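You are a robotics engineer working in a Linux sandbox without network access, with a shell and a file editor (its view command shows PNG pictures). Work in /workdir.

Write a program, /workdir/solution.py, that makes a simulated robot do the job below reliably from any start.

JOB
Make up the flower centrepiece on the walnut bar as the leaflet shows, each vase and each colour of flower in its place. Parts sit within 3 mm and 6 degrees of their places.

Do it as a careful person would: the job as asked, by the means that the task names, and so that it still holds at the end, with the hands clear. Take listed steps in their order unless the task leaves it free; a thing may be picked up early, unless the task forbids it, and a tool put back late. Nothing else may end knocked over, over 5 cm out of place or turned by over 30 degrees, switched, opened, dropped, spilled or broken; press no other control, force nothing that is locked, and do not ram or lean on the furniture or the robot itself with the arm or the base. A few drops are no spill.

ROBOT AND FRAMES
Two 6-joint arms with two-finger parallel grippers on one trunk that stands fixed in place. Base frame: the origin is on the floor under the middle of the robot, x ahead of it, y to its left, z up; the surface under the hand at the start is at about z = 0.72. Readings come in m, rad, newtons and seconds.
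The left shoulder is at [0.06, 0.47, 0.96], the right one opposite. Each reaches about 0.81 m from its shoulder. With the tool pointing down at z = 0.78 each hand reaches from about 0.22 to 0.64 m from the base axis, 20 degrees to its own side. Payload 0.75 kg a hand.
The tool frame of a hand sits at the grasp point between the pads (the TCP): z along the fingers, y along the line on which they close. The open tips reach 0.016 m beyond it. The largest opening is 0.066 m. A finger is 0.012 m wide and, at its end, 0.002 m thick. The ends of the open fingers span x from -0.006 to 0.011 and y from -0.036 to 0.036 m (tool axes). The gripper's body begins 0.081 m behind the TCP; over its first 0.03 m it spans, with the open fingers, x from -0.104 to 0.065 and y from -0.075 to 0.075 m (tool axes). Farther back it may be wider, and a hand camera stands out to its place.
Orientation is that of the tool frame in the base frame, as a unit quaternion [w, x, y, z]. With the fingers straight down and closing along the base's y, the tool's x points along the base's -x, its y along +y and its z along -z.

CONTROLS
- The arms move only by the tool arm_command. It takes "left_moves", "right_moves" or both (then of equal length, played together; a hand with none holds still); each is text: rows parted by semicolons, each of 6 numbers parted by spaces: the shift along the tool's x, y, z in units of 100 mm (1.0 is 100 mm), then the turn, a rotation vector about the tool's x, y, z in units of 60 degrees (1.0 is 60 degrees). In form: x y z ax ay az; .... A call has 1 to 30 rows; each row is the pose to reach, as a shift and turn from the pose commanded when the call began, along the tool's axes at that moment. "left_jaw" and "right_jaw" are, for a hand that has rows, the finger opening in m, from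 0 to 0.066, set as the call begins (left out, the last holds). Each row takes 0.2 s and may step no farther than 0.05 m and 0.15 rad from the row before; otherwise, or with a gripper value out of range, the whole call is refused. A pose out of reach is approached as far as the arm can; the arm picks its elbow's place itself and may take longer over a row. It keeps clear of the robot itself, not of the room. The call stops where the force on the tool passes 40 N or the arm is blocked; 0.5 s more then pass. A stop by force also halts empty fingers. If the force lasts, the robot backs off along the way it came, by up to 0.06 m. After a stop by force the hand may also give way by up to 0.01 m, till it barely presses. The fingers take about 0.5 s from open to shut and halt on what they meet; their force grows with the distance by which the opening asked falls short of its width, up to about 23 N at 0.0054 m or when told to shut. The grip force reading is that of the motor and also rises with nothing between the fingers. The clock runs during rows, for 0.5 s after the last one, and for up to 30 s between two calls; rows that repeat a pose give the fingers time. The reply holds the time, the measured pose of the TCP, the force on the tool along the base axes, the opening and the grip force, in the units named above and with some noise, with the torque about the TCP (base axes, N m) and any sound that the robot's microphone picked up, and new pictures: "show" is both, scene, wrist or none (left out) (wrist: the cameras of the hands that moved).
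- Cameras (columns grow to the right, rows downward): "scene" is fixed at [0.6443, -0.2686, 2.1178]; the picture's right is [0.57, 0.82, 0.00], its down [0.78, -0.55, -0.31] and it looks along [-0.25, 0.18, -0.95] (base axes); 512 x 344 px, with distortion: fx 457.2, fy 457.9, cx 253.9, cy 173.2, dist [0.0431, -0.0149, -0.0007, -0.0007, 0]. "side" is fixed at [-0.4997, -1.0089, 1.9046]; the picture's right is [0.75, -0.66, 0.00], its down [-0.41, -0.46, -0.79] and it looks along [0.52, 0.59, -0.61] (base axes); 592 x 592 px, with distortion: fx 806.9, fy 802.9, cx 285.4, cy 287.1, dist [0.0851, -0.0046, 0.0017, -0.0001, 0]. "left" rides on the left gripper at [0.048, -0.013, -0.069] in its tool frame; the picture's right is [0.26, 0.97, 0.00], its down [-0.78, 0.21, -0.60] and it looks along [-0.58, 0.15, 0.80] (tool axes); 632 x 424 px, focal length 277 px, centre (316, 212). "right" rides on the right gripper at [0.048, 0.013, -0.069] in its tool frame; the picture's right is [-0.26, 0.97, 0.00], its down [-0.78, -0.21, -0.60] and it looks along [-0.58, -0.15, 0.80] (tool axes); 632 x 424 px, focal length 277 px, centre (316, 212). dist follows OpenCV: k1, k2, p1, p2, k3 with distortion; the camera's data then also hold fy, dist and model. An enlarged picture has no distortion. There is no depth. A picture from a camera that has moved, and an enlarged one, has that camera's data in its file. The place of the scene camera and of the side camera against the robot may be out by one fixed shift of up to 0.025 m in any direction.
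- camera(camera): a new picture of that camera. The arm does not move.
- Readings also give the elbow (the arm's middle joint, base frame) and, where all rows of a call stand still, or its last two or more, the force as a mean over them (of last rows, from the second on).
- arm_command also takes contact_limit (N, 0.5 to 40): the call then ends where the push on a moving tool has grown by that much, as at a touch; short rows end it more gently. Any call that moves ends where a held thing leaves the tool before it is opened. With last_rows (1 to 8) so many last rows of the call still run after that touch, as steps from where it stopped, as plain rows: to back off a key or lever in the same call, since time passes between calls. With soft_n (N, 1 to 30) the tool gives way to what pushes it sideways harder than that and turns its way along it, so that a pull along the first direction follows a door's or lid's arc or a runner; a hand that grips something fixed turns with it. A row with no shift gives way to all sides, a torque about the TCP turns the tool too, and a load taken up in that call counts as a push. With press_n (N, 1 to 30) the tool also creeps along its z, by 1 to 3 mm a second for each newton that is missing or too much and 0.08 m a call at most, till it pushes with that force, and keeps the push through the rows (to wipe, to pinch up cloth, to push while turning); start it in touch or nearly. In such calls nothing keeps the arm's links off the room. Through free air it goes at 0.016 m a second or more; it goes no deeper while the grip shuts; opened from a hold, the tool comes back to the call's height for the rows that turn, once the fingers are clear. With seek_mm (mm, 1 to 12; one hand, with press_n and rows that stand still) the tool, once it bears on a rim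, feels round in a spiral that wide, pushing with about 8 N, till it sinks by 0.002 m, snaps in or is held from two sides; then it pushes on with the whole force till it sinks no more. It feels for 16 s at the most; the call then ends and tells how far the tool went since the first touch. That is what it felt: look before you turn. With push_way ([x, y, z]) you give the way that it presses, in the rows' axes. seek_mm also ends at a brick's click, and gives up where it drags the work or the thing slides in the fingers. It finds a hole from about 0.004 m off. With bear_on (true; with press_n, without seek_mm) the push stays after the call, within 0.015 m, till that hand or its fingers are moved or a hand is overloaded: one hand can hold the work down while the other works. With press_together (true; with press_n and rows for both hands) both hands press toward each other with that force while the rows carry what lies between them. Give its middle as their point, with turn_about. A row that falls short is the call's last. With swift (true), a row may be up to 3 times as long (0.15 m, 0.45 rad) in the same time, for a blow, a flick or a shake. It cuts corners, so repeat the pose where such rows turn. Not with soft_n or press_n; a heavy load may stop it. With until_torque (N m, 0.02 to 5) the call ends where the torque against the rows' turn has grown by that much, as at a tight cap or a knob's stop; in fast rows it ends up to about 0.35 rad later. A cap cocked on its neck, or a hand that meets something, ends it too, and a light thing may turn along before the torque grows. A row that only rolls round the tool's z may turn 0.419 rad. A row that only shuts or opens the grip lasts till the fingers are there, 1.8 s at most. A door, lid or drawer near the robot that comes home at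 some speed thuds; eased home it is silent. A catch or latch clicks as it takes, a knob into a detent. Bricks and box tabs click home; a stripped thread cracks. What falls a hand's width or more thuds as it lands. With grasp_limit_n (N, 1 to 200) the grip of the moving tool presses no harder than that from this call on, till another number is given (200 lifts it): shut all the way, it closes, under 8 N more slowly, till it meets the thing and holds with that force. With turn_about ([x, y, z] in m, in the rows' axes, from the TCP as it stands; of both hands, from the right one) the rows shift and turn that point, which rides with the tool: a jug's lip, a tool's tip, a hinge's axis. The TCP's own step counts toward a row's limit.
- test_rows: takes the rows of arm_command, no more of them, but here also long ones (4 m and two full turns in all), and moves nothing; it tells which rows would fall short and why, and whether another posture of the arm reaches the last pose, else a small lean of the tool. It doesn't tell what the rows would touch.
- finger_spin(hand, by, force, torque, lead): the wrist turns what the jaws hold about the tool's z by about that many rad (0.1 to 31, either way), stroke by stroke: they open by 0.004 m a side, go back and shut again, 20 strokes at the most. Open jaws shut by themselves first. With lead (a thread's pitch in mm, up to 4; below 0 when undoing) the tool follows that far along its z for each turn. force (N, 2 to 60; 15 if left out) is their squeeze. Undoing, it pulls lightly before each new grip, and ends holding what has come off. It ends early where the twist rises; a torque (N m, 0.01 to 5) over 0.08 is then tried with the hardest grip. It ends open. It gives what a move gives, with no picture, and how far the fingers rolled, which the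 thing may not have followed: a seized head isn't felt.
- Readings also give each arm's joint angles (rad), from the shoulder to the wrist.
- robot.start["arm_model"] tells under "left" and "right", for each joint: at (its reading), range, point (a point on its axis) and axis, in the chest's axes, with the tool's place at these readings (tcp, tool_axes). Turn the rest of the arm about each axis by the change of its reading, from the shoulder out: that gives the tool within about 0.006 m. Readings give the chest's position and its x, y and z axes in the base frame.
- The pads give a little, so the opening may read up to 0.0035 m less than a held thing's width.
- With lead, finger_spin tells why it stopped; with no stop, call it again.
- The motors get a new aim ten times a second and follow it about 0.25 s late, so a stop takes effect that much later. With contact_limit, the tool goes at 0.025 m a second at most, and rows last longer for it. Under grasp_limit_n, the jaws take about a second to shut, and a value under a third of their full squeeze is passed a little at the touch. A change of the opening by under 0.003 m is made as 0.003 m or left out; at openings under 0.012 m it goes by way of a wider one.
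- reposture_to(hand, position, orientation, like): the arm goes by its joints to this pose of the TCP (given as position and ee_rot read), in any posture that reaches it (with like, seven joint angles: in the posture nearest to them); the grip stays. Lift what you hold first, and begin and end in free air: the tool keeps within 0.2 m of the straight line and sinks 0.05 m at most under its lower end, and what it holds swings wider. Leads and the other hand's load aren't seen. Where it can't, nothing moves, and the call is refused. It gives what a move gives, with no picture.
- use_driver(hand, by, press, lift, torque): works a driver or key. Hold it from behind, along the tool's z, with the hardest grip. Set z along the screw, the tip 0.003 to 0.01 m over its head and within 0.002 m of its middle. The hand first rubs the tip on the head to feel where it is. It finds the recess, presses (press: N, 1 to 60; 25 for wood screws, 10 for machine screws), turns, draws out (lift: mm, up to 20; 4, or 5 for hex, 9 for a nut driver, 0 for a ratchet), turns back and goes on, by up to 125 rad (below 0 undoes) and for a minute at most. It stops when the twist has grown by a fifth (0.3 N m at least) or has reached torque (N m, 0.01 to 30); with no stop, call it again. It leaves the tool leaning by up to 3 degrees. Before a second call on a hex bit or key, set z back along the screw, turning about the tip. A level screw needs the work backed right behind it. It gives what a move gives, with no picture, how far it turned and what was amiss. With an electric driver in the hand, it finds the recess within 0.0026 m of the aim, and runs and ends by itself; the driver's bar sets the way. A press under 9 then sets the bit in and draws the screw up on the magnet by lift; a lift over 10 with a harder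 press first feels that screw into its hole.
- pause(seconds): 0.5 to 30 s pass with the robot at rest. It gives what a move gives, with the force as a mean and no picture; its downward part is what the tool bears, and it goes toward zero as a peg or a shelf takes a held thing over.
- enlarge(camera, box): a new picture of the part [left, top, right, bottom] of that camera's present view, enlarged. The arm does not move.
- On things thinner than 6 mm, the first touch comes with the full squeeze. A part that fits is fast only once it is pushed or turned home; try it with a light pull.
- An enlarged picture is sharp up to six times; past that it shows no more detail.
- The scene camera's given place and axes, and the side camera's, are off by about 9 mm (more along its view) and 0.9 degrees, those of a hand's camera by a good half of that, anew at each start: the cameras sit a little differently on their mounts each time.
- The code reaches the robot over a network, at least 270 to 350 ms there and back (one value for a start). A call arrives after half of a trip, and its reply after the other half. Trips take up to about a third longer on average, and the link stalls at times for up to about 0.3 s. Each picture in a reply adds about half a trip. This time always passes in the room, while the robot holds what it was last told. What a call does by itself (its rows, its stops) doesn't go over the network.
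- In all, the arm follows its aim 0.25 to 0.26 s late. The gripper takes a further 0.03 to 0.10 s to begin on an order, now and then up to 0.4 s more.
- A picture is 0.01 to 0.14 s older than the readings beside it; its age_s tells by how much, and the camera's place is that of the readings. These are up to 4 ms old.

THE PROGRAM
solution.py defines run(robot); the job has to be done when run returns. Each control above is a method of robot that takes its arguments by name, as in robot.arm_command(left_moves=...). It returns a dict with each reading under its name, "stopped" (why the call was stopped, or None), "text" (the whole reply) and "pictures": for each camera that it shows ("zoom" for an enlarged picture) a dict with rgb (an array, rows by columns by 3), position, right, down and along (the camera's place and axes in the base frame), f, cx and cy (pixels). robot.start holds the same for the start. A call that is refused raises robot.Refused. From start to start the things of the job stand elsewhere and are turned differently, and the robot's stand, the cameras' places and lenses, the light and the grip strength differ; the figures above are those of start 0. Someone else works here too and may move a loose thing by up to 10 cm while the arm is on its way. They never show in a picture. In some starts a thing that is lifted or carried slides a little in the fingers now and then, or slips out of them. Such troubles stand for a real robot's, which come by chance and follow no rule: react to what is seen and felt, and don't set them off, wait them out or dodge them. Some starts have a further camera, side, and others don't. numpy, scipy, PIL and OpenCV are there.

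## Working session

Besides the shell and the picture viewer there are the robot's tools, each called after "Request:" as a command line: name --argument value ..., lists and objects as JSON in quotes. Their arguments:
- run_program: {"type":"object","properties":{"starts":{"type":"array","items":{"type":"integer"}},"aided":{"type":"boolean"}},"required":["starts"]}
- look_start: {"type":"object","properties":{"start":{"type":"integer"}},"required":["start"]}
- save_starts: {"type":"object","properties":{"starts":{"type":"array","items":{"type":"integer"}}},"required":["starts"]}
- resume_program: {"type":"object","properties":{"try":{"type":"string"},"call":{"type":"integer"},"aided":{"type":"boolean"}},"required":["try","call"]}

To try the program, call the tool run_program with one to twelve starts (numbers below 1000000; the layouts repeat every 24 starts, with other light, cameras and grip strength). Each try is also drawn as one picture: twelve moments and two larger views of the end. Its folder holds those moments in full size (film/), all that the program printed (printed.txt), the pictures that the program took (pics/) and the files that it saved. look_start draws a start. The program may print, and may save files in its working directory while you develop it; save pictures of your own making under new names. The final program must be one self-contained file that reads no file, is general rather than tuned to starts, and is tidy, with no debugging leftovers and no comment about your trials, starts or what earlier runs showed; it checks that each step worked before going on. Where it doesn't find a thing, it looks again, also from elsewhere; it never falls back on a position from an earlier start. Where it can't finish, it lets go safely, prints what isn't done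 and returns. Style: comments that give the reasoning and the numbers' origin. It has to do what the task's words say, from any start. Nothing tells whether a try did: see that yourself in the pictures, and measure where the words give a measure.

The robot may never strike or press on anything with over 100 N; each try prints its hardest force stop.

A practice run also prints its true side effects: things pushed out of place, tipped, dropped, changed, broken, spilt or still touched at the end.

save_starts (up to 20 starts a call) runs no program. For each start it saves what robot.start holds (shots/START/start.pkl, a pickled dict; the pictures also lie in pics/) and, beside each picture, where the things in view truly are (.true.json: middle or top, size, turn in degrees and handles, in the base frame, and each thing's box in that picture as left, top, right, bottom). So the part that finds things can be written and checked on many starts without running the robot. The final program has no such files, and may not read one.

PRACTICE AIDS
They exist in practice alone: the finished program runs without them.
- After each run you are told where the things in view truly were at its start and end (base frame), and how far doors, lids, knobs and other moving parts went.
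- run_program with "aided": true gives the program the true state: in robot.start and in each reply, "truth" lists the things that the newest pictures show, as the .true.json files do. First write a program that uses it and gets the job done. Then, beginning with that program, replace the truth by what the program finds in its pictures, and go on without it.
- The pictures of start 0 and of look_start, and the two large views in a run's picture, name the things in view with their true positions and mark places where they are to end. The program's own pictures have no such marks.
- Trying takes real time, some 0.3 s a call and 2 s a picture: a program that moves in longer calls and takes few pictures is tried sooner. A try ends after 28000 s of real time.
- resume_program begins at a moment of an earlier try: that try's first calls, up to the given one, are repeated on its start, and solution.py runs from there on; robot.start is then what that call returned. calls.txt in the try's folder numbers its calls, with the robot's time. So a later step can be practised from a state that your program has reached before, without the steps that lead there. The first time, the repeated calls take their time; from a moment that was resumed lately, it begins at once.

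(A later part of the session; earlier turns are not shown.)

```bash
cd /workdir && cat src/j_skills.py
```

```text
# ------------------------------------------------------------------------- taking and placing

NO_SHIFT = np.zeros((1, 3))
LYING_RISE = 0.16  # the slope of a flower that lies on its foot and on the rim of its head
EMPTY = 0.0005  # fingers that read less than this have nothing between them, not even a stem


def around(part):
    """A few points just outside a part, to be kept in sight."""
    return np.vstack([part.foot + h * part.axis + (part.radius + 0.002) * ring(6) @ frame_about(part.axis).T
                      for h in np.linspace(part.sunk + 0.004, part.height + 0.002, 3)])


def level_shifts(most):
    steps = np.arange(-most, most + 0.0001, 0.001)
    return grid(steps, steps, [0])


class Worker(Workplace):
    def find_in_vase(self, views, part):
        """Search the poses that a flower can have with its foot on the bottom of its vase."""
        upright = part.at(self.seat("flower", part.place).foot, UP)

        def possible(flower, shifts):
            ends = flower.foot + np.outer([0, BORE_DEPTH], flower.axis) - upright.foot
            return norm((ends + shifts[:, None])[..., :2]).max(1) < STEM_PLAY + 0.002
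        return self.search_tips(views, upright, BORE_DEPTH, 0.18, level_shifts(0.006), possible)

    def slide_along(self, seen, views, spread):
        """A stem looks the same all along, so a measured flower is also tried farther up and down."""
        part = seen.part
        if part.kind != "flower":
            return seen
        shifts = np.outer(np.arange(-0.028, 0.0281, 0.001), part.axis)
        shift = shifts[np.argmax(sum(
            edge_scores(view, edge_directions(view, max(1.0, 0.0005 * view.scale(part.middle))),
                        part.outline(view.eye), True, shifts, 0.35) for view in views))]
        if norm(shift) < 0.0015:
            return seen
        note("slide along", 1000 * shift @ part.axis)  #DBG
        return better(seen, self.measure(part.at(part.foot + shift, part.axis), views, spread))

    def locate(self, part, views, group):
        """Measure a part at rest.  Its group shares the error that the scene camera left."""
        found = self.search(views, [group], level_shifts(0.014))
        seen, tip = found[group.index(part)], 0.002 if part.axis[2] == 1 else 0.03
        if part.kind == "flower" and part.place is not None:
            seen = self.find_in_vase(views, part)
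        elif part.kind == "flower" and not part.stray:  # from above only its head was seen, and it leans by 3 degrees
            seen, tip = self.search_tips(views, seen, HEART_HEIGHT, 0.075, level_shifts(0.004)), 0.03
        spread = [0.003, 0.003, 0.0007, tip, tip]
        measured = self.measure(seen, views, spread)
        if part.stray:
            measured = self.slide_along(better(measured, self.measure(part, views, spread, WIDE)), views, spread)
        share, seen, _ = measured
        if share < 0.55:
            self.missed.append(part)
            part.lost = True
            raise Setback("the %s is not where it was" % part.kind)
        note("locate", (1000 * (seen.foot - part.foot)).round(1), share)  #DBG
        for known, moved in zip(group, found):
            known.foot = moved.foot
        part.foot, part.axis = seen.foot, seen.axis

    def find_stray(self, part, above, point):
        """Measure a part that has fallen any way round, where a picture from above has its colour."""
        arm = min(self.arms, key=lambda arm: norm(point - arm.shoulder))
        bearing = bearing_of(point - arm.shoulder)
        reach = part.height - 0.01 if part.kind == "flower" else 0.06  # how far it may extend from there
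        targets = point + np.vstack([0.7 * reach * ring(8), np.outer([0, 0, 0.5, 1], reach * UP)])
        unknown = [Box(point, np.eye(3), [0.8 * reach, 0.8 * reach, reach])]
        views = [self.watch(arm, targets, bearing + aside, 0.75, unknown) for aside in (-0.65, 0.65)]
        part = self.fit_stray(part, above, point, views)
        if part and part.mouth and part.axis[2] < 0.7:  # which end is the open one shows only from that end
            view = self.watch(arm, around(part), bearing_of(part.axis), 0.4, [part])
            flipped = part.at(part.top, -part.axis)
            facing, away = (part, flipped) if (view.eye - part.middle) @ part.axis > 0 else (flipped, part)
            facing = self.measure(facing, views + [view], [0.003] * 3 + [0.03] * 2).part
            out = ring(32) @ frame_about(facing.axis).T
            mouth = Outline([(facing.top + part.mouth * out, np.cross(facing.axis, out), out, 0, True)])
            score = edge_scores(view, edge_directions(view), mouth, True, NO_SHIFT)[0] / 32
            note("NB mouth", score)  #DBG
            part = facing if score > 0.35 else facing.at(facing.top, -facing.axis)
        return part

    def resting_poses(self, part, above, point):
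        """The part in all directions, its coloured middle on the ray from above through the point,
        each time as low on that ray as it can lie."""
        height = part.height - HEAD_HEIGHT / 2 if part.kind == "flower" else part.height / 2
        ray = np.array([on_level(above, point, z) for z in np.arange(TABLE + 0.14, TABLE, -0.003)])
        under = [thing for thing in self.things() if thing.distance(ray).min() < part.height]
        for axis in sphere(3000 if part.kind == "flower" else 1200):
            points = ray[:, None] + part_points(part.at(-height * axis, axis))[::2]
            gap = np.minimum(points[..., 2] - TABLE, nearest(under, points) if under else 1.0).min(1)
            for level in np.flatnonzero((gap[:-1] > -0.003) & (gap[1:] <= -0.003)):
                yield part.at(ray[level] - height * axis, axis)

    @staticmethod
    def level_poses(part, above, point):
        """The part standing either way up or lying all round, on the table and on the bar."""
        flower = part.kind == "flower"
        height = 0.09 if flower else part.height / 2
        for axis, floor in itertools.product([UP, -UP, *unit(ring(120 if flower else 72) + flower * LYING_RISE * UP)], (TABLE, BAR_TOP)):
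            lowest = part_points(part.at(-height * axis, axis))[:, 2].min()
            yield part.at(on_level(above, point, floor - lowest) - height * axis, axis)

    def fit_stray(self, part, above, point, views):
        """Measure the likeliest of the poses that a fallen part can have near the point."""
        snap("stray", self, part, above, point, views)  #DBG
        flower = part.kind == "flower"
        telling = [view.by_green() if flower else view for view in views + [above]]
        thick = copy.copy(part)
        thick.radius = max(part.radius, 0.004)  # a thicker stem is harder to miss
        step = 0.003 if flower else 0.002
        near, fine, spread = np.arange(-3, 4) * step, np.arange(-2, 3) * step / 2, [0.003] * 3 + [0.05] * 2
        sinks = np.outer(np.arange(-0.003, 0.004 if flower else 0.017, 0.003), unit(point - above.eye))  # into a socket
        starts = []
        for poses, shifts in ((self.level_poses(thick, above, point), level_shifts(0.016 if flower else 0.009) * step / 0.001),
                              (self.resting_poses(thick, above, point), (grid(near, near, [0]) + sinks[:, None]).reshape(-1, 3))):
            count = len(starts) + 5
            for found, in self.ranking(telling, [[pose] for pose in poses], shifts, coarse=step):
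                if len(starts) < count and all(norm(found.foot - other.foot) + norm(found.top - other.top) > 0.018 for other in starts):
                    starts.append(part.at(found.foot, found.axis))
        fits = [self.measure(self.search_tips(telling[:-1], start, part.height / 2, 0.1, grid(fine, fine, fine)), views, spread)
                for start in starts]
        _S['fits'] = fits  #DBG
        seen = better(Measured(0, part, 1), *[fit for fit in fits if nearest(self.parts, part_points(fit.part)).min() > -0.002])
        if flower:
            seen = self.slide_along(seen, views, spread)
        else:
            seen = better(seen, self.measure(part.at(seen.part.top, -seen.part.axis), views, spread, WIDE))
        note("NB stray", part.kind, seen.part.middle.round(3), seen.part.axis.round(2), seen.share)  #DBG
        # An empty socket passes for a cup, and any straight edge for a stem, but for their colours.
        shares = colour_shares(views + [above], seen.part)
        colour = max(shares, key=shares.get)
        if shares[colour] > 0.3 and (part.kind, colour) in missing(self.parts):
            seen.part.colour = colour
        return seen.part if seen.share > (0.66 if shares[colour] > 0.15 else 0.85) else None

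    def take(self, part, grasp, heading):
        """Look at a part from above, measure it again from close by, grip it and lift it clear."""
        arm = grasp.arm
        # One picture tells little of a thin stem or a fallen part, so the first is from another side.
        twice = part.kind == "flower" or part.stray
        expected = grasp.merits(part, grasp.opening, self.things(part)).max()
        first = self.watch(arm, around(part), heading + twice * np.pi / 2, 0.9)
        self.locate(part, [first], [p for p in self.parts if p is part or p.place is None and part.place is None
                                    and not p.stray and not part.stray and norm(p.foot - part.foot) < 0.13])
        merit, heading = best_heading(grasp.merits(part, grasp.opening, self.things(part)))
        note("take", part.kind, grasp.name, np.degrees(heading).round(), merit)  #DBG
        if merit < 0.5 * max(expected, 0):
            raise Replan()
        self.come_near(part, grasp, heading)
        self.locate(part, [arm.look()] + [first] * twice, [part])
        self.close_on(part, grasp, heading)
        for rider in self.parts:
            rider.lost |= part.mouth > 0 and not rider.mouth and rider.place is not None and rider.place == part.place
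        part.place, part.stray = None, False
        self.set_bar(self.bar)
        tcp, axes = arm.pose()
        arm.glide(tcp + part.way_out(), axes, 0.005, free=not part.sunk)
        part.sunk = 0.0

    def come_near(self, part, grasp, heading):
        tcp, axes = grasp.pose(part.foot, heading, part.axis)
        self.travel(grasp.arm, grasp.arm.solve(tcp - BACK_OFF * axes[:, 2], axes), jaw=grasp.opening)

    def close_on(self, part, grasp, heading):
        arm = grasp.arm
        tcp, axes = grasp.pose(part.foot, heading, part.axis)
        arm.home_in(tcp - 0.8 * BACK_OFF * axes[:, 2], axes, 0.002, tries=3)
        arm.glide(tcp, axes, 0.006)
        arm.home_in(tcp, axes, 0.0012)
        arm.set_jaw(0)
        note("shut", (1000 * (arm.pose()[0] - tcp) @ axes).round(1), arm.width)  #DBG
        arm.grasp = copy.copy(grasp)
        if not max(grasp.thickness - 0.0045, EMPTY) < arm.width < grasp.thickness + 0.003:  # the pads give by 0.0035
            self.back_off(arm, grasp.opening)
            raise Setback("the fingers did not close on the %s" % part.kind)
        arm.hold(part)
        arm.grasp.foot[1] -= (arm.grasp.foot + grasp.height * arm.grasp.axis)[1]  # the fingers centre it

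    @staticmethod
    def back_off(arm, opening):
        arm.set_jaw(opening)
        arm.follow(arm.way_back(BACK_OFF))

    def both_views(self, arm, part):
        middle = part.foot + (part.sunk + min((part.height - part.sunk) / 2, 0.04)) * part.axis
        return [arm.look(), self.other(arm).look(middle, 0.14)]

    def check_grip(self, arm, socket=None, more=()):
        """Measure how the held part lies in the fingers, in new pictures of both hands and any more
        and, if a socket is near, against the bar.  Tells whether it has slid."""
        views = self.both_views(arm, arm.carried()) + list(more)
        part = arm.carried()
        if arm.width < EMPTY:
            raise Setback("the %s is no longer in the fingers" % part.kind)
        if socket is not None:
            views = self.align(views, socket, part)
        spread = [0.002] * 3 + [0.03] * 2
        seen = self.measure(part, views, spread, WIDE)

        def tipped(start):  # the pads may have tipped it, a flower's narrow head by much
            most = 0.3 if part.kind == "flower" else 0.12
            return self.measure(self.search_tips(views, start, arm.grasp.height, most, 2 * level_shifts(0.001)), views, spread)
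        if seen.share < 0.78:
            seen = better(seen, tipped(part))
        if seen.share < 0.75:  # it may have slid between the pads and turned about the line that joins them
            tcp, axes = arm.pose()
            pivot = tcp + axes @ arm.grasp.pads
            turns = [from_rotvec(angle * axes[:, 1]) for angle in sorted(np.arange(-0.9, 0.91, 0.025), key=abs)]
            steps = np.arange(-0.021, 0.0211, 0.001)
            found, = self.search(views, [[part.at(pivot + r @ (part.foot - pivot), r @ part.axis)] for r in turns],
                                 grid(steps, [0], steps) @ axes.T)
            seen = better(seen, self.measure(found, views, spread), tipped(found))
        if not part.sunk:
            seen = self.slide_along(seen, views, spread)
        if seen.share < 0.5:
            raise Setback("the %s cannot be made out in the fingers" % part.kind)
        slid = norm(seen.part.foot - part.foot) > 0.004 or angle_between(seen.part.axis, part.axis) > 0.09
        part.foot, part.axis = seen.part.foot, seen.part.axis
        arm.hold(part)
        return slid

    def stand_by(self, grasp, goal, heading):
        """Bring the other hand's camera to where it sees from the side what this grasp does at the goal."""
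        targets = [goal.foot + (goal.sunk + h) * UP + (goal.radius + 0.003) * ring(6) for h in (0.003, 0.018, 0.03)]
        self.watch(self.other(grasp.arm), np.vstack(targets), heading + np.pi / 2, 0.45, grasp.solids(goal, heading))

    def bring_over(self, arm, goal, heading, axis=UP):
        """Hold the part over its goal, with a gap in case it has slid down in the fingers on the way."""
        self.travel(arm, arm.solve(*arm.grasp.pose(goal.foot + (goal.sunk + 0.022) * UP, heading, axis)))
        arm.held.sunk = 0.0
        self.stand_by(arm.grasp, goal, heading)
        if self.check_grip(arm, goal.place):
            raise Replan()

    def let_go(self, arm):
        """Open wider than planned where there is room, and back off."""
        solids = self.things(arm.held) + arm_solids(self.other(arm))
        path = arm.way_back(BACK_OFF)[::2]
        least = min(clearance(arm, path, arm.grasp.release, solids).min() - 0.0005, 0.005)
        widths = np.minimum(arm.grasp.release + np.array([0.012, 0.008, 0.004, 0]), JAW_MAX)
        arm.held = None
        self.back_off(arm, next(width for width in widths if clearance(arm, path, width, solids).min() > least))

    @staticmethod
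    def set_down(arm, level):
        """Lower the held part till its foot bears lightly on that level: 2 mm on is about 0.3 N."""
        drop = arm.carried().foot[2] - level + 0.002
        arm.follow(arm.shifted(arm.grasp.foot, np.linspace(0.2, 1, 5)[:, None] * -drop * UP, (0, 1, 1)), free=False)

    def stand_down(self, arm, goal, heading):
        """Stand the held part on the table."""
        part = arm.held
        self.bring_over(arm, goal, heading)
        arm.glide(*arm.grasp.pose(goal.foot + 0.005 * UP, heading), 0.004)
        arm.home_in(*arm.grasp.pose(goal.foot + 0.005 * UP, heading), 0.002, arm.grasp.foot, 4)
        self.set_down(arm, TABLE)
        note("stood", (1000 * (arm.carried().foot - goal.foot)).round(1), np.degrees(part.axis[:2]).round(1))  #DBG
        self.let_go(arm)
        part.foot[2], part.axis = TABLE, UP

    def insert(self, arm, goal, heading, lean):
        """Put the held vase, cup or tealight into its hole.

        The play is less than the arm's own scatter.  So the part is leant, its low edge is dipped
        into the hole a little short of the far wall and slid against that wall with about 1 N;
        the rim centres it and it drops in.  Only then is it stood upright and lowered.
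        """
        part, grasp = arm.held, arm.grasp
        way = np.sign(lean) * unit((goal.foot - arm.shoulder) * [1, 1, 0])
        axis = unit(UP + abs(lean) * way)
        depth = LOWERED[part.kind]
        self.bring_over(arm, goal, heading, axis)

        def mouth():
            return self.seat(part.kind, goal.place).foot + goal.sunk * UP

        def state(tag):  #DBG
            F = turn(2, arm.q[0])  #DBG
            note(tag, (1000 * (arm.carried().foot - mouth()) @ F).round(1), np.degrees(part.axis @ F)[:2].round(1))  #DBG
        note("insert", part.kind, goal.place, arm.side, lean, arm.q.round(2))  #DBG
        for attempt in range(5):
            arm.glide(*grasp.pose(mouth() + 0.006 * UP - 0.0025 * way, heading, axis), 0.004)
            if self.check_grip(arm, goal.place):
                raise Replan()
            arm.home_in(*grasp.pose(mouth() + 0.005 * UP - 0.0025 * way, heading, axis), [0.001, 0.0005, 0.002],
                        grasp.foot, 14)
            state("home")  #DBG
            down = (mouth()[2] - min(LOWERED[part.kind] + 0.0015, 0.0065) - arm.carried().foot[2]) * UP
            shifts = [share * down for share in (0.2, 0.4, 0.6, 0.8, 1, 1)]
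            shifts += [down + slide * way for slide in np.linspace(0.0006, 0.006, 10)]
            arm.follow(arm.shifted(grasp.foot, shifts, (0, 1, 1)), free=False)
            state("slid")  #DBG
            if (mouth() - arm.carried().foot)[2] > 0.002:
                if part.kind == "tealight":  # it lies down by itself, but a fingertip under the rim would wedge in the cup
                    depth = min(LOWERED["tealight"], arm.lowest_tip() - arm.carried().foot[2] - 0.0035)
                    for _ in range(3):
                        back = mouth() - depth * UP + 0.001 * way - arm.carried().foot
                        arm.follow(arm.shifted(grasp.foot, [back / 2, back], (0, 1, 1)), free=False)
                        if arm.lowest_tip() > mouth()[2] + 0.0025:
                            break
                else:
                    arm.glide(*grasp.pose(mouth() - depth * UP, heading), 0.003, free=False)
                state("upright")  #DBG
                part.sunk = (mouth() - arm.carried().foot)[2]
                self.check_grip(arm, goal.place)
                state("seen")  #DBG
                off = arm.carried().foot - mouth()
                most_off, most_tilt, least_tip = (0.0045, 0.17, 0.0015) if part.kind == "tealight" else (0.0025, 0.1, -0.01)
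                if (off[2] < -0.4 * depth and norm(off[:2]) < most_off and part.axis[2] > np.cos(most_tilt)
                        and arm.lowest_tip() - mouth()[2] > least_tip):
                    note("inserted", part.kind, goal.place, attempt)  #DBG
                    return
            self.draw_out(arm, mouth()[2])
        raise Setback("the %s would not go in" % part.kind)

    def plant(self, arm, goal, heading):
        """Put the held flower's stem into its vase."""
        self.bring_over(arm, goal, heading)
        note("insert", "flower", goal.place, arm.side, 0, arm.q.round(2))  #DBG
        arm.glide(*arm.grasp.pose(self.seat("flower", goal.place).foot + (BORE_DEPTH + 0.008) * UP, heading), 0.004)
        if self.check_grip(arm, goal.place):
            raise Replan()
        mouth = self.seat("flower", goal.place).foot + BORE_DEPTH * UP
        arm.home_in(*arm.grasp.pose(mouth + 0.006 * UP, heading), 0.0015, arm.grasp.foot, 6)
        self.poise(arm, goal, heading)

    def reseat(self, part, grasp, heading):
        """Take hold of a flower that leans too much, and poise it anew without drawing it out."""
        goal = self.seat("flower", part.place)
        note("NB reseat", part.place, grasp.name, np.degrees(heading).round())  #DBG
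        self.come_near(part, grasp, heading)
        self.stand_by(grasp, goal, heading)
        if not self.judge(part, self.both_views(grasp.arm, goal), 0):
            self.locate(part, [grasp.arm.look()], [part])
        self.close_on(part, grasp, heading)
        part.place = None
        self.poise(grasp.arm, goal, heading)

    def poise(self, arm, goal, heading):
        """Hold the flower in its vase as it is to be let go, its foot 1 mm over the bottom."""
        part, grasp = arm.held, arm.grasp
        # Were it to lean toward a pad, it would follow that pad and roll off it round the rim.
        way = turn(2, heading)[:, 0]
        axis = unit(UP + FLOWER_LEAN * np.sign(way @ goal.axis) * way)

        def bottom():
            return self.seat("flower", goal.place).foot

        def state(tag):  #DBG
            note(tag, (1000 * (arm.carried().foot - bottom()) @ self.bar.axes).round(1), np.degrees(part.axis @ self.bar.axes)[:2].round(1))  #DBG
        part.sunk = BORE_DEPTH - 0.006
        for left in range(4, -1, -1):
            arm.glide(*grasp.pose(bottom() + 0.006 * UP + 0.05 * axis * [1, 1, 0], heading, axis), 0.005)
            self.check_grip(arm, goal.place)
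            state("lowered")  #DBG
            off, lean = arm.carried().foot - bottom(), part.axis * [1, 1, 0]
            if norm(off[:2]) > 0.007 or off[2] > 0.02:
                self.draw_out(arm, bottom()[2] + BORE_DEPTH)
                raise Setback("the stem missed the vase")
            # The wrist does not set the lean to better than 0.01, so the foot is placed to suit it.
            if abs(norm(lean) - FLOWER_LEAN) < 0.011 or not left:
                tcp, axes = arm.pose()
                shift = min(STEM_AT_RIM - BORE_DEPTH * norm(lean), 0.002) * unit(lean) + 0.001 * UP - off
                if arm.home_in(tcp + shift, axes, 0.0007, grasp.foot, 16):
                    break
        state("home")  #DBG
        note("inserted", part.kind, goal.place, 0)  #DBG

    @staticmethod
    def draw_out(arm, level):
        """Raise the held part along its axis till its foot is clear over that level."""
        part = arm.carried()
        tcp, axes = arm.pose()
        part.sunk = 0.0
        arm.glide(tcp + max(level + 0.008 - part.foot[2], 0.002) * part.axis, axes, 0.004, free=False)

    def judge(self, part, views, most_tilt):
        """Measure a part that was left at its place, and note whether it sits as it should.

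        Tells whether it could be made out.
        """
        views = self.align(views, part.place, part)
        goal = self.seat(part.kind, part.place)
        part.sunk, spread = goal.sunk, [0.002, 0.002, 0.002, 0.05, 0.05]
        if part.kind == "flower":
            seen = self.measure(self.find_in_vase(views, part), views, [0.002, 0.002, 0.0007, 0.05, 0.05])
        else:
            seen = self.measure(part.at(goal.foot, UP), views, spread)
            if seen.share < 0.7:  # it may have caught on the rim
                rises = grid([0], [0], np.arange(0, goal.sunk + 0.001, 0.001))
                found = self.search_tips(views, part.at(goal.foot, UP), 0, 0.24, rises)
                seen = better(seen, self.measure(found, views, spread))
        off, tilt = seen.part.foot - goal.foot, angle_between(seen.part.axis, UP)
        clear = seen.share > 0.6 and seen.doubt < 0.018 and norm(off[:2]) < STEM_PLAY + 0.002
        note("END" if clear else "unclear", part.kind, part.place, (1000 * off @ self.bar.axes).round(1), np.degrees(seen.part.axis @ self.bar.axes)[:2].round(1), seen.share)  #DBG
        if clear:
            part.seated = abs(off[2]) < 0.0025 and norm(off[:2]) < 0.003 and tilt < np.radians(most_tilt)
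            now = goal if part.seated and part.kind != "flower" else seen.part
            part.foot, part.axis = now.foot, now.axis
        return clear

    def inspect(self, parts, most_tilt):
        """Judge placed parts with both hands' cameras, from the front left and the front right.

        The hands stay where they are as long as all looks well from there.  A part that cannot be
        made out from three pairs of places is taken to be lost.
        """
        in_position = False
        for index in sorted({part.place for part in parts}, key=lambda index: (index < 7, index)):
            here = [part for part in parts if part.place == index]
            middle = self.bar.socket(index) + (max(part.top[2] for part in here) - BAR_TOP) / 2 * UP
            for stance in [None] * in_position + [(0.7, 0.55), (0.5, 0.35), (0.95, 0.75)]:
                if stance:
                    for arm in self.arms:
                        self.watch(arm, np.vstack([around(part) for part in here]), self.bar.ahead - stance[0] * arm.out, stance[1])
                views = [arm.look(middle, 2 * (middle[2] - BAR_TOP) + 0.08) for arm in self.arms]
                here = [part for part in here if not (self.judge(part, views, most_tilt) and (part.seated or stance))]
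                if not here:
                    break
            in_position = True
            for part in here:
                note("NB gone", part.kind, part.place)  #DBG
                part.seated, part.lost = False, True
            if here:  # what it stood in may have gone with it
                self.inspect([part for part in self.parts if part.place == index and not part.lost], most_tilt)

    def hand_over(self, giver, spot, heading, grasp):
        """Pass the held part to the other hand, in the air, where it lies as spot does."""
        part, taker = giver.held, grasp.arm
        pose = giver.grasp.pose(spot.foot, heading, spot.axis)
        self.travel(giver, giver.solve(*pose))
        self.watch(taker, around(giver.carried()), bearing_of(pose[1][:, 1]), 0.35)
        if self.check_grip(giver):
            raise Replan()
        giver.home_in(*giver.grasp.pose(spot.foot, heading, spot.axis), 0.004, tries=2)
        solids = self.things(part) + giver.grasp.solids(part, heading)
        merit, heading = best_heading(grasp.merits(part, grasp.opening, solids))
        note("hand over", merit, grasp.name, giver.grasp.name, spot.axis.round(1))  #DBG
        if merit < 0:
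            raise Setback("no room to take the %s over" % part.kind)
        side_view = taker.look()
        self.come_near(part, grasp, heading)
        if self.check_grip(giver, more=[side_view]):
            raise Replan()
        self.close_on(part, grasp, heading)
        self.let_go(giver)
```

```bash
cd /workdir && cat src/k_job.py
```

```text
# ------------------------------------------------------------------------------------- the job

# The tilt in degrees at which a part is set anew.  The job allows 6, but a flower's foot creeps, so
# that its tilt grows by a twentieth in 100 s.
FRESH_TILT, LAST_TILTS = 4.4, (5.2, 5.2, 5.4, 5.4, 5.6, 5.6, 6.0)
# Beyond this distance from the shoulder, few grips can still reach a socket.
EASY_REACH, MOST_PULL = 0.71, 0.042
MOST_SETBACKS = 12  # at one step
NAMES = {"tall": "tall vase", "short": "short vase", "cup": "candle cup", "flower": "{} flower"}
Option = collections.namedtuple("Option", "merit grasp heading lean")
# With a spot, the part is first stood down there or, with the giver's heading too, handed over there.
Plan = collections.namedtuple("Plan", "merit part taking leaving spot heading", defaults=[0.0] + [None] * 5)


def best_of(*plans):
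    return max(plans, key=lambda plan: plan.merit)


class Job(Worker):
    def __init__(self, robot):
        super().__init__(robot)
        self.table = None  # an outline within which there surely is table
        self.blame = collections.Counter()  # for the part at hand: what has been tried in vain
        self.trying, self.bar_at_first = None, None
        self.upset = self.informed = False  # whether the last move ended in a Setback, or in a Replan
        self.in_order = None  # the last view from above in which no part was missing
        self.lost = []  # the missing parts, as they were last known
        self.blanks = []  # where a fallen part has been looked for
        self.unsure = []  # parts that were put in their places but could not be made out there

    def prepare(self):
        for arm in self.arms:
            arm.settle_at(arm.parked())
        bar = spot_bar(self.camera.look())
        if bar is None:
            raise Setback("the bar is not to be seen")
        calibration = Calibration(self.arms, bar)
        self.bar = calibration.from_above()
        self.camera.calibrate(self.bar)
        self.survey()
        # Now that the obstacles are known, add the low and rolled postures that the work will need.
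        sockets = np.array([self.bar.socket(index) + 0.003 * UP for index in range(len(SOCKETS))])
        for arm in self.arms:
            bearing = bearing_of(self.bar.top - arm.shoulder)
            for aside, slope in ((-1.4, 0.8), (-0.9, 0.35), (0, 0.35), (0.9, 0.35), (1.4, 0.8)):
                view = self.watch(arm, sockets, bearing + aside * arm.out, slope)
                calibration.add(view, self.hidden_from(view, self.bar))
            self.park(arm)
        self.bar = calibration.settle()
        self.bar_at_first = self.bar.top
        self.camera.calibrate(self.bar)
        # The table's edges are not known, but it surely lies between the things that stand on it.
        corners = [self.bar.top + self.bar.axes @ (BAR_HALF * [x, y, 0]) for x in (-1, 1) for y in (-1, 1)]
        feet = [part.foot + part.radius * out for part in self.parts for out in ring(8)]
        self.table = cv2.convexHull(np.array(corners + feet, np.float32)[:, :2].copy())

    def holder(self):
        return next((arm for arm in self.arms if arm.held), None)

    def find_bar(self):
        """Check from above that the bar is where it was; if it is not, look for it all over."""
        for anywhere in (False, True):
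            bar = spot_bar(self.camera.look(), self.bar.filled) if anywhere else self.bar
            if bar:
                self.set_bar(bar)
                view = self.camera.look(bar.top, 0.42)
                sights = [Sight(lambda x, m=model: (view, m(x)), range(3), self.hidden_from(view, thing))
                          for thing, model in self.bar_models(self.parts)]
                agreed, shown, x, _ = fit_near_or_far(sights, firm([0.005, 0.005, 0.02]))
                note("find_bar" if not anywhere else "NB bar moved", agreed, shown, (1000 * x).round(1))  #DBG
                if agreed > 0.5 * shown:
                    if anywhere or norm(x * [1, 1, 0.15]) > 0.002:  # else the hands' measurement is better
                        self.set_bar(bar.moved(x))
                    return
        raise Setback("the bar is not to be seen")

    def survey(self):
        """Look at the table from above with both arms out of the way."""
        self.park(*self.arms)
        self.find_bar()
        self.lost += [part for part in self.parts if part.lost]
        known = [part for part in self.parts if not part.lost and (part.place is not None or part.stray)]
        loose = [part.top for part in self.parts if part not in known]
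        for points in [loose] * bool(loose) + [None]:
            view = self.camera.overview(self.bar, points)
            self.block = spot_block(view, self.bar) or self.block
            self.leaflet = self.leaflet or spot_leaflet(view, self.bar)
            self.parts = known + self.upright_in(view, known)
            if not missing(self.parts):
                self.in_order, self.lost, self.blanks = view, [], []
                break
        self.set_bar(self.bar)
        note("survey", points is None, len(self.parts), dict(collections.Counter(p.colour or p.kind for p in self.parts if p.place is None)))  #DBG
        self.view = view  #DBG
        if missing(self.parts) and self.table is not None:
            for kind, colour in missing(self.parts):
                self.hunt(Part(kind, UP, colour=colour), view)
            self.park(*self.arms)

    def upright_in(self, view, known):
        return spot_parts(view, self.bar, self.block, self.leaflet, known, self.missed)

    def hunt(self, part, overview):
        """Look for a part that does not stand on the table: in its place if it was last known there,
        then wherever something new or its colour shows, from above and at last to the hands."""
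        note("NB hunt", part.kind, part.colour)  #DBG
        lost = [other for other in self.lost if (other.kind, other.colour) == (part.kind, part.colour)]
        for kind, colour, index in self.to_do():
            seat = self.seat(kind, index)
            seat.colour = colour
            if any((other.kind, other.colour) == (kind, colour) and norm((seat.foot - other.foot)[:2]) < 0.025
                   for other in lost) and not any((p.kind, p.place) == (kind, index) for p in self.parts):
                self.parts.append(seat)
                self.inspect([seat], FRESH_TILT)
                if not seat.lost:
                    return
                self.parts.remove(seat)
        for view in itertools.chain([overview], self.sweep() if self.setbacks > 1 else []):
            self.parts += self.upright_in(view, self.parts)
            if (part.kind, part.colour) not in missing(self.parts):
                return
            masks = [turned_up(view, self.in_order, self.bar)] if self.in_order and view is overview else []
            ranked = [(rank, point) for mask in [coloured_like(view, part.kind, part.colour)] + masks
                      for rank, point in enumerate(spot_strays(view, mask, part, self.bar, self.things()))]
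            for _ in ranked[:3]:  # first what both tests show, last what has been tried
                _, point = min(ranked, key=lambda r: r[0] - 3 * sum(norm(r[1] - other) < 0.02 for _, other in ranked)
                               + 9 * sum(norm(r[1] - other) < 0.008 for other in self.blanks))
                self.blanks.append(point)
                found = self.find_stray(part, view, point)
                if found:
                    found.stray = True
                    self.parts.append(found)
                    return
        for part in lost * (self.setbacks > 3):  # it is nowhere else, so the work goes on round it
            if (part.kind, part.colour, part.place) in self.to_do():
                part.lost, part.seated = False, True
                self.parts.append(part)
                self.unsure.append(part)
                return

    def sweep(self):
        """Pictures of the whole table, piece by piece, by the hands' cameras."""
        for aside in (0.36, 0.12, -0.12, -0.36):
            arm = self.arms[int(aside < 0)]
            middle = np.array([self.bar.top[0] - 0.03, self.bar.top[1] + aside, TABLE])
            yield self.watch(arm, middle + 0.17 * ring(8), 0.0, 1.0)

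    def draw_bar_near(self):
        """If the far sockets are at the end of the arms' reach, pull the bar nearer by the wall
        before its middle cup socket, but by well under the 0.05 that things may be moved."""
        bar, way = self.bar, -self.bar.axes[:, 1]
        far = max(min(norm((bar.socket(index) - arm.shoulder)[:2]) for arm in self.arms) for index in range(7))
        pull = min((far - EASY_REACH) / 0.8, MOST_PULL - norm(bar.top - self.bar_at_first))
        front = bar.top + grid(np.linspace(-1, 1, 40), [-1], [-1]) * BAR_HALF @ bar.axes.T
        while pull > 0 and nearest(self.things(bar), front + pull * way).min() < 0.018:
            pull -= 0.002
        if pull < 0.015:
            return
        ways = []
        for arm, pitch in itertools.product(self.arms, np.radians([20, 30, 40, 50])):
            axes = tool_axes(bar.place[2] + np.pi * (arm.out < 0), pitch)
            tips = bar.top + 0.0547 * way - 0.009 * UP + 0.007 * unit(axes[:, 2] * [1, 1, 0])
            tcp = tips - axes @ [FINGER_MIDDLE, 0, FINGER_TIP]
            q = np.array([arm.solve(tcp + shift, axes) for shift in (0, 0.03 * UP, pull * way / 2, pull * way)])
            if clearance(arm, q, 0.03, self.things(bar)).min() > 0.003:
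                ways.append((min(arm.room(q).min(), 0.2) - 0.3 * pitch, arm, tcp, axes))
        _, arm, tcp, axes = max(ways, key=lambda w: w[0], default=(0, None, None, None))
        if arm is None or arm.room(arm.solve(tcp, axes)) < 0:
            return
        self.travel(arm, arm.solve(tcp + 0.03 * UP, axes), jaw=0.03)
        self.align([arm.look()], 8, None)
        tcp = tcp + self.bar.top - bar.top
        arm.glide(tcp, axes, 0.005)
        arm.home_in(tcp, axes, 0.0015)
        arm.set_jaw(0)
        note("NB pull", arm.side, pull, arm.width, (1000 * (arm.pose()[0] - tcp)).round(1))  #DBG
        # The soft arm lags behind its aim, but with a long lead the bar would stick and then jump.
        # The hand lifts a little, and twists against the turn that the waist's giving way brings.
        for lead in (0, 0.007, 0.013) * (0.007 < arm.width < 0.018):
            miss = tcp + pull * way - arm.pose()[0]
            note("pulling", (1000 * miss).round(1), arm.width)  #DBG
            if miss @ way > 0.004:
                aside = np.clip(miss @ bar.axes[:, 0], -lead, lead) * bar.axes[:, 0]
                arm.glide(tcp + (pull + lead) * way + aside + 0.005 * UP, turn(2, -0.1 * arm.out) @ axes, 0.003, free=False)
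        arm.follow([arm.q], free=False)
        arm.set_jaw(0.03)
        self.set_bar(self.bar.moved(np.r_[(arm.pose()[0] - tcp)[:2], 0]))
        arm.glide(arm.pose()[0] + 0.03 * UP, axes)
        self.survey()
        note("NB pulled", (1000 * (self.bar.place - bar.place)).round(1))  #DBG
        if norm(self.bar.top - bar.top) < pull - 0.012:
            raise Setback("the bar has not come along")

    def options(self, part, grasps, leaving, *without):
        """The ways of taking a part, or of leaving it there, the best first."""
        holder = self.holder()
        if holder and part is holder.held:
            return [Option(1.0, grasp, None, 0.0) for grasp in grasps if grasp is holder.grasp]
        solids = self.things(part, holder and holder.held, *without)
        lean, planting = 0.0, leaving and part.place is not None and part.kind == "flower"
        if leaving and part.place is not None:
            lean, depth = LEAN[part.kind], LOWERED[part.kind]
            part = part.at(part.foot + (part.sunk - depth) * UP, part.axis)
            part.sunk = depth
        found = []
        for grasp in grasps:
            # Leaning inward needs less reach, but the part drops in less surely.
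            for sign, worth in ((1, 1.0), (-1, 0.6))[:1 + bool(lean)]:
                merit, heading = best_heading(grasp.merits(part, grasp.release if leaving else grasp.opening, solids,
                                                           sign * lean, self.bar.ahead if planting else None))
                if merit > 0:
                    found.append(Option(worth * self.worth(grasp, planting) * merit, grasp, heading, sign * lean))
                if merit > 0.6:
                    break
        return sorted(found, key=lambda option: -option.merit)

    def worth(self, grasp, planting):
        """Less for a grasp that has failed, and for pads that are to leave a stem, as they often flick it."""
        return grasp.worth * 0.75 ** self.blame[grasp.name] * (0.55 if planting and grasp.by_stem else 1.0)

    def grasps(self, part):
        """The grasps to be had at once: the one that a hand has on the part, or else all."""
        holder = self.holder()
        return [holder.grasp] if holder else grasps_for(self.arms, part.kind, part.stray)

    def in_place(self, part):
        """The best way of taking a flower in its vase that also suits leaving it there."""
        solids, best = self.things(part), Option(0.0, None, None, 0.0)
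        leaning, upright = copy.copy(part), self.seat("flower", part.place)
        leaning.sunk = upright.sunk = 0.0
        for grasp in self.grasps(part):
            merit, heading = best_heading(np.minimum(grasp.merits(leaning, grasp.opening, solids) * 1.5,
                                                     grasp.merits(upright, grasp.release, solids, 0.0, self.bar.ahead)))
            best = best_of(best, Option(merit * self.worth(grasp, True), grasp, heading, 0.0))
        return best

    def pair_up(self, parts, leavings):
        """The best part to take with a grasp that also suits one of the ways of leaving it."""
        best = Plan()
        for leaving, part in itertools.product(leavings, parts):
            if leaving.merit > best.merit + 0.03:
                for taking in self.options(part, [leaving.grasp], False):
                    best = best_of(best, Plan(min(leaving.merit, taking.merit + 0.1), part, taking, leaving))
        return best

    def free_spots(self, part):
        """Places on the table that both arms reach, the roomiest and nearest first."""
        spots = grid(*workplace(self.bar, 0.01), [TABLE])
        spots = spots[[cv2.pointPolygonTest(self.table, tuple(spot[:2]), True) > 0.004 for spot in spots]]
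        room = nearest(self.things(), spots + 0.008 * UP) - part.radius
        far = np.max([norm((spots - arm.shoulder)[:, :2]) for arm in self.arms], 0)
        merit = np.where(room > 0.012, np.minimum(room, 0.045) - 0.3 * far, -np.inf)
        while merit.max() > -np.inf:
            spot = spots[merit.argmax()]
            yield Part(part.kind, spot)
            merit[norm(spots - spot) < 0.025] = -np.inf

    def by_table(self, parts, leavings):
        """A first leg to a place on the table from where one of the leavings can be reached."""
        best = Plan()
        for spot in itertools.islice(self.free_spots(parts[0]), 8):
            second = self.pair_up([spot], leavings).merit
            if second > best.merit:
                first = self.pair_up(parts, self.options(spot, self.grasps(parts[0]), True))
                best = best_of(best, first._replace(merit=min(first.merit, second), spot=spot))
            if best.merit > 0.8 * min(leavings[0].merit, 0.8):
                break
        return best

    def meeting(self, part, giving, taking):
        """Where between the arms, which way round and with which heading of the giver a part is best
        passed.  Upright and low is best, if both arms can."""
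        solids, spots = self.things(giving.arm.held), []
        for middle, axis in itertools.product(grid([0.36, 0.44, 0.29], [0], [0.865, 0.925]), grid(*[[-1, 0, 1]] * 3)):
            spot = part.at(middle - part.height / 2 * unit(axis), unit(axis))
            spot.sunk = 0.0
            room = min(giving.room(spot), taking.room(spot), 0.3) if axis.any() else 0
            if room > 0 and nearest(solids, part_points(spot)).min() > 0.025:
                spots.append((room + 0.1 * spot.axis[2] - 0.3 * middle[2], spot))
        best = (0, None, None)
        for _, spot in sorted(spots, key=lambda s: -s[0])[:10]:
            merit, heading = best_heading(giving.merits(spot, giving.release, solids))
            if merit > best[0]:
                merit = min(merit, taking.merits(spot, taking.opening, solids + giving.solids(spot, heading)).max())
                best = max(best, (merit, spot, heading), key=lambda m: m[0])
            if best[0] > 0.6:
                break
        return best

    def by_hand(self, parts, leavings):
        """A first grasp on a part, from which the other hand can take it for one of the leavings."""
        plans = [Plan(min(leaving.merit, taking.merit + 0.1), part, taking, leaving)
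                 for part in parts for taking in self.options(part, self.grasps(part), False)
                 for leaving in leavings if taking.grasp.arm is not leaving.grasp.arm
                 and abs(taking.grasp.height - leaving.grasp.height) > min(0.025, 0.4 * part.height)]
        best, met = Plan(), set()
        for plan in sorted(plans, key=lambda plan: -plan.merit - 0.2 * plan.taking.merit):
            key = plan.taking.grasp.name, plan.leaving.grasp.name
            if plan.merit > best.merit + 0.05 and key not in met and len(met) < 16:
                met.add(key)
                merit, spot, heading = self.meeting(plan.part, plan.taking.grasp, plan.leaving.grasp)
                if merit > 0:
                    best = best_of(best, plan._replace(merit=min(plan.merit, merit + 0.1), spot=spot, heading=heading))
        return best

    def plan_for(self, parts, goal):
        """Straight to the goal, or else with a change of grip on the table or in the air."""
        holder, kind = self.holder(), goal.kind
        usual = grasps_for(self.arms, kind)
        leavings = self.options(goal, usual, True, *parts[:len(parts) == 1])
        if not leavings:
            return Plan()
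        direct = self.pair_up(parts, self.options(goal, [holder.grasp], True) if holder else leavings)
        relay = Plan()
        if direct.merit < 0.6 * leavings[0].merit and kind != "flower":
            relay = self.by_table(parts, leavings)
        if max(direct.merit, relay.merit) < (0.6 if kind == "flower" else 0.3) * leavings[0].merit:
            relay = best_of(relay, self.by_hand(parts, leavings))
        if direct.merit == relay.merit == 0 and self.blame["relay"] < 4:  # a handier grip, to go on from there
            relay = self.by_hand(parts, [Option(grasp.worth, grasp, None, 0.0) for grasp in usual
                                         if grasp.by_stem or kind != "flower"])
        note("=== plan", kind, parts[0].colour, goal.place, "held" if holder else "free", leavings[0].merit, "direct", direct.merit, "relay", relay.merit)  #DBG
        return direct if direct.merit >= 0.7 ** (1 + self.blame["relay"]) * relay.merit else relay

    def advance(self, kind, colour, index):
        """One move toward filling that socket: take a part, pass it on, or put it in."""
        snap("advance", self, kind, colour, index)  #DBG
        goal, holder = self.seat(kind, index), self.holder()
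        alike = [part for part in self.parts if (part.kind, part.colour) == (kind, colour)]
        askew = [part for part in alike if part.place == index]
        fallen = [part for part in alike if part.stray][:self.setbacks < 8]  # it may lie in the others' way
        parts = [holder.held] if holder else askew or fallen or [part for part in alike if part.place is None]
        if not parts:
            raise Setback("no %s is to be seen" % kind)
        if askew and kind == "flower":
            option = self.in_place(askew[0])
            note("=== in place", option.merit)  #DBG
            if option.merit > 0.05:
                self.trying = option.grasp.name
                self.reseat(askew[0], option.grasp, option.heading)
                return self.hand_off(option.grasp.arm, goal)
        plan = self.plan_for(parts, goal)
        if plan.merit == 0:
            self.clear_away()
            raise Setback("no way to bring a %s to socket %d" % (kind, index + 1))
        self.trying = plan.taking.grasp.name
        if not holder:
            self.take(plan.part, plan.taking.grasp, plan.taking.heading)
        elif plan.spot is None:
            if kind == "flower":
                self.plant(holder, goal, plan.leaving.heading)
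            else:
                self.insert(holder, goal, plan.leaving.heading, plan.leaving.lean)
            self.hand_off(holder, goal)
        else:
            if plan.heading is None:
                self.stand_down(holder, plan.spot, plan.leaving.heading)
            else:
                self.hand_over(holder, plan.spot, plan.heading, plan.leaving.grasp)
            self.blame["relay"] += 1

    def clear_away(self):
        """Move the held part, or else a fallen one, to a free place where there are more ways to take it."""
        for part in self.parts:
            if part.stray and not self.holder():
                for option in self.options(part, self.grasps(part), False)[:1]:
                    self.take(part, option.grasp, option.heading)
        if self.holder():
            self.put_aside(self.holder())

    def hand_off(self, arm, goal):
        """Let go of a part at its place, and see whether it sits right."""
        part = arm.held
        part.place, part.sunk = goal.place, goal.sunk
        self.let_go(arm)
        self.set_bar(self.bar)
        # A flower that keeps leaning is left so for now; the review comes back to it.
        most_tilt = FRESH_TILT + 0.1 * self.blame["askew"] ** 2
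        if not self.judge(part, self.both_views(arm, goal), most_tilt):
            self.inspect([part], most_tilt)
        self.blame["askew"] += 1
        if part.lost or not part.seated and part.kind != "flower":
            raise Setback("the %s does not sit right" % part.kind)
        if not part.seated:
            raise Replan()

    def to_do(self):
        done = [(part.kind, part.place) for part in self.parts if part.seated]
        return [(kind, colour, index) for kind, colour, places in STEPS for index in places if (kind, index) not in done]

    def recover(self):
        """After a setback: note a part that has left the fingers, and open them."""
        for arm in self.arms:
            if arm.held and arm.width < EMPTY:
                note("NB lost", arm.held.kind, arm.carried().foot.round(3), arm.width)  #DBG
                if not self.other(arm).held:
                    arm.carried().lost, arm.held.foot[2] = True, TABLE - 0.15  # it is no longer in the hand's way
                arm.held = None
                arm.set_jaw(arm.grasp.opening)

    def persist(self, action, done):
        """Repeat an action until done() says so, or raise the setback that is one too many."""
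        self.blame.clear()
        self.setbacks, self.upset, self.informed = 0, False, False
        for _ in range(80):
            try:
                if self.upset:
                    self.recover()
                self.trying = None
                action()
                self.upset = self.informed = False
                if done():
                    return
            except Replan:
                note("REPLAN")  #DBG
                self.upset, self.informed = False, True
            except (Setback, self.robot.Refused) as setback:
                note("SETBACK", setback)  #DBG
                self.blame[self.trying] += 1
                self.setbacks, self.upset, self.informed = self.setbacks + 1, True, False
                if self.setbacks > MOST_SETBACKS:
                    raise
        raise Setback("a part keeps sliding in the fingers")

    def fill(self, step):
        if self.upset and self.setbacks % 6 == 0 and self.holder():  # start afresh with a new grip
            self.put_aside(self.holder())
        if self.holder():
            if self.upset:
                self.park(self.other(self.holder()))
                self.find_bar()
        elif not self.informed:
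            self.survey()
        if [step] == self.to_do()[:1]:
            self.advance(*step)

    def review(self, most_tilt):
        """Look the work over.  A flower or tealight in its place vouches for what is under it."""
        self.survey()
        self.inspect([part for part in self.parts if not part.mouth and part.seated and part not in self.unsure], most_tilt)

    def work(self):
        self.persist(self.prepare, lambda: True)
        dump(self)  #DBG
        self.persist(self.draw_bar_near, lambda: True)
        for most_tilt in LAST_TILTS:
            for _ in range(30):  # the twenty parts, and some to be put right
                for step in self.to_do()[:1]:
                    self.persist(lambda: self.fill(step), lambda: [step] != self.to_do()[:1])
            note("NB inspect")  #DBG
            self.persist(lambda: self.review(most_tilt), lambda: True)
            if not self.to_do():
                break

    def leave(self):
        """Stand down what is still held, as well as that goes, and take the hands away."""
        for arm in self.arms:
            for action in (self.recover, lambda: self.put_aside(arm), lambda: self.park(arm)):
                try:
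                    action()
                except (Setback, self.robot.Refused) as setback:
                    print("While leaving:", setback)

    def put_aside(self, arm):
        """Set the held part down on a free place of the table, as nearly standing or lying as the
        hand can hold it there."""
        if not arm.held:
            return
        part, grasp, solids = arm.held, arm.grasp, self.things(arm.held)
        load = part_points(part.at(grasp.foot, grasp.axis))
        headings, pitches = grid(HEADINGS[::5], np.radians(np.arange(-60, 76, 5))).T
        axes = tool_axes(headings, pitches)
        rise = axes[:, 2] @ grasp.axis
        unrest = abs(rise - LYING_RISE) if part.kind == "flower" else np.minimum(abs(rise) + 0.1, np.arccos(rise.clip(-1, 1)))
        ways = []
        for spot in itertools.islice(self.free_spots(part), 10):
            tcp = spot.foot - axes @ load.mean(0)
            tcp[:, 2] = TABLE + 0.002 - (axes[:, 2] @ load.T).min(1)
            q = arm.solve(tcp, axes)
            for i in np.flatnonzero(arm.room(q) > 0.05):
                ways.append((unrest[i] + 0.03 * abs(q[i] - arm.q).max(), tcp[i], axes[i]))
        for _, tcp, axes in sorted(ways, key=lambda way: way[0]):
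            q = arm.solve(tcp + np.outer([0, 0.02], UP), np.array([axes, axes]))
            if min(clearance(arm, q, grasp.release, solids).min(), nearest(solids, tcp + load @ axes.T).min() - 0.006) > 0:
                note("NB put aside", part.kind, tcp.round(3), (axes @ grasp.axis).round(2))  #DBG
                self.travel(arm, q[1])
                arm.glide(tcp, axes, 0.004, free=False)
                break
        arm.carried().lost = True
        self.let_go(arm)


def run(robot):
    job = Job(robot)
    try:
        job.work()
    except (Setback, robot.Refused) as setback:
        print("Given up:", setback)
    job.leave()
    unsure = [(part.kind, part.colour, part.place) for part in job.unsure]
    for state, steps in (("Not done", job.to_do()), ("Put there, but not seen there", unsure)):
        for kind, colour, index in steps:
            print("%s: the %s at socket %d." % (state, NAMES.get(kind, kind).format(colour), index + 1))
    if not job.to_do() and not unsure:
        print("The centrepiece is made up.")
```

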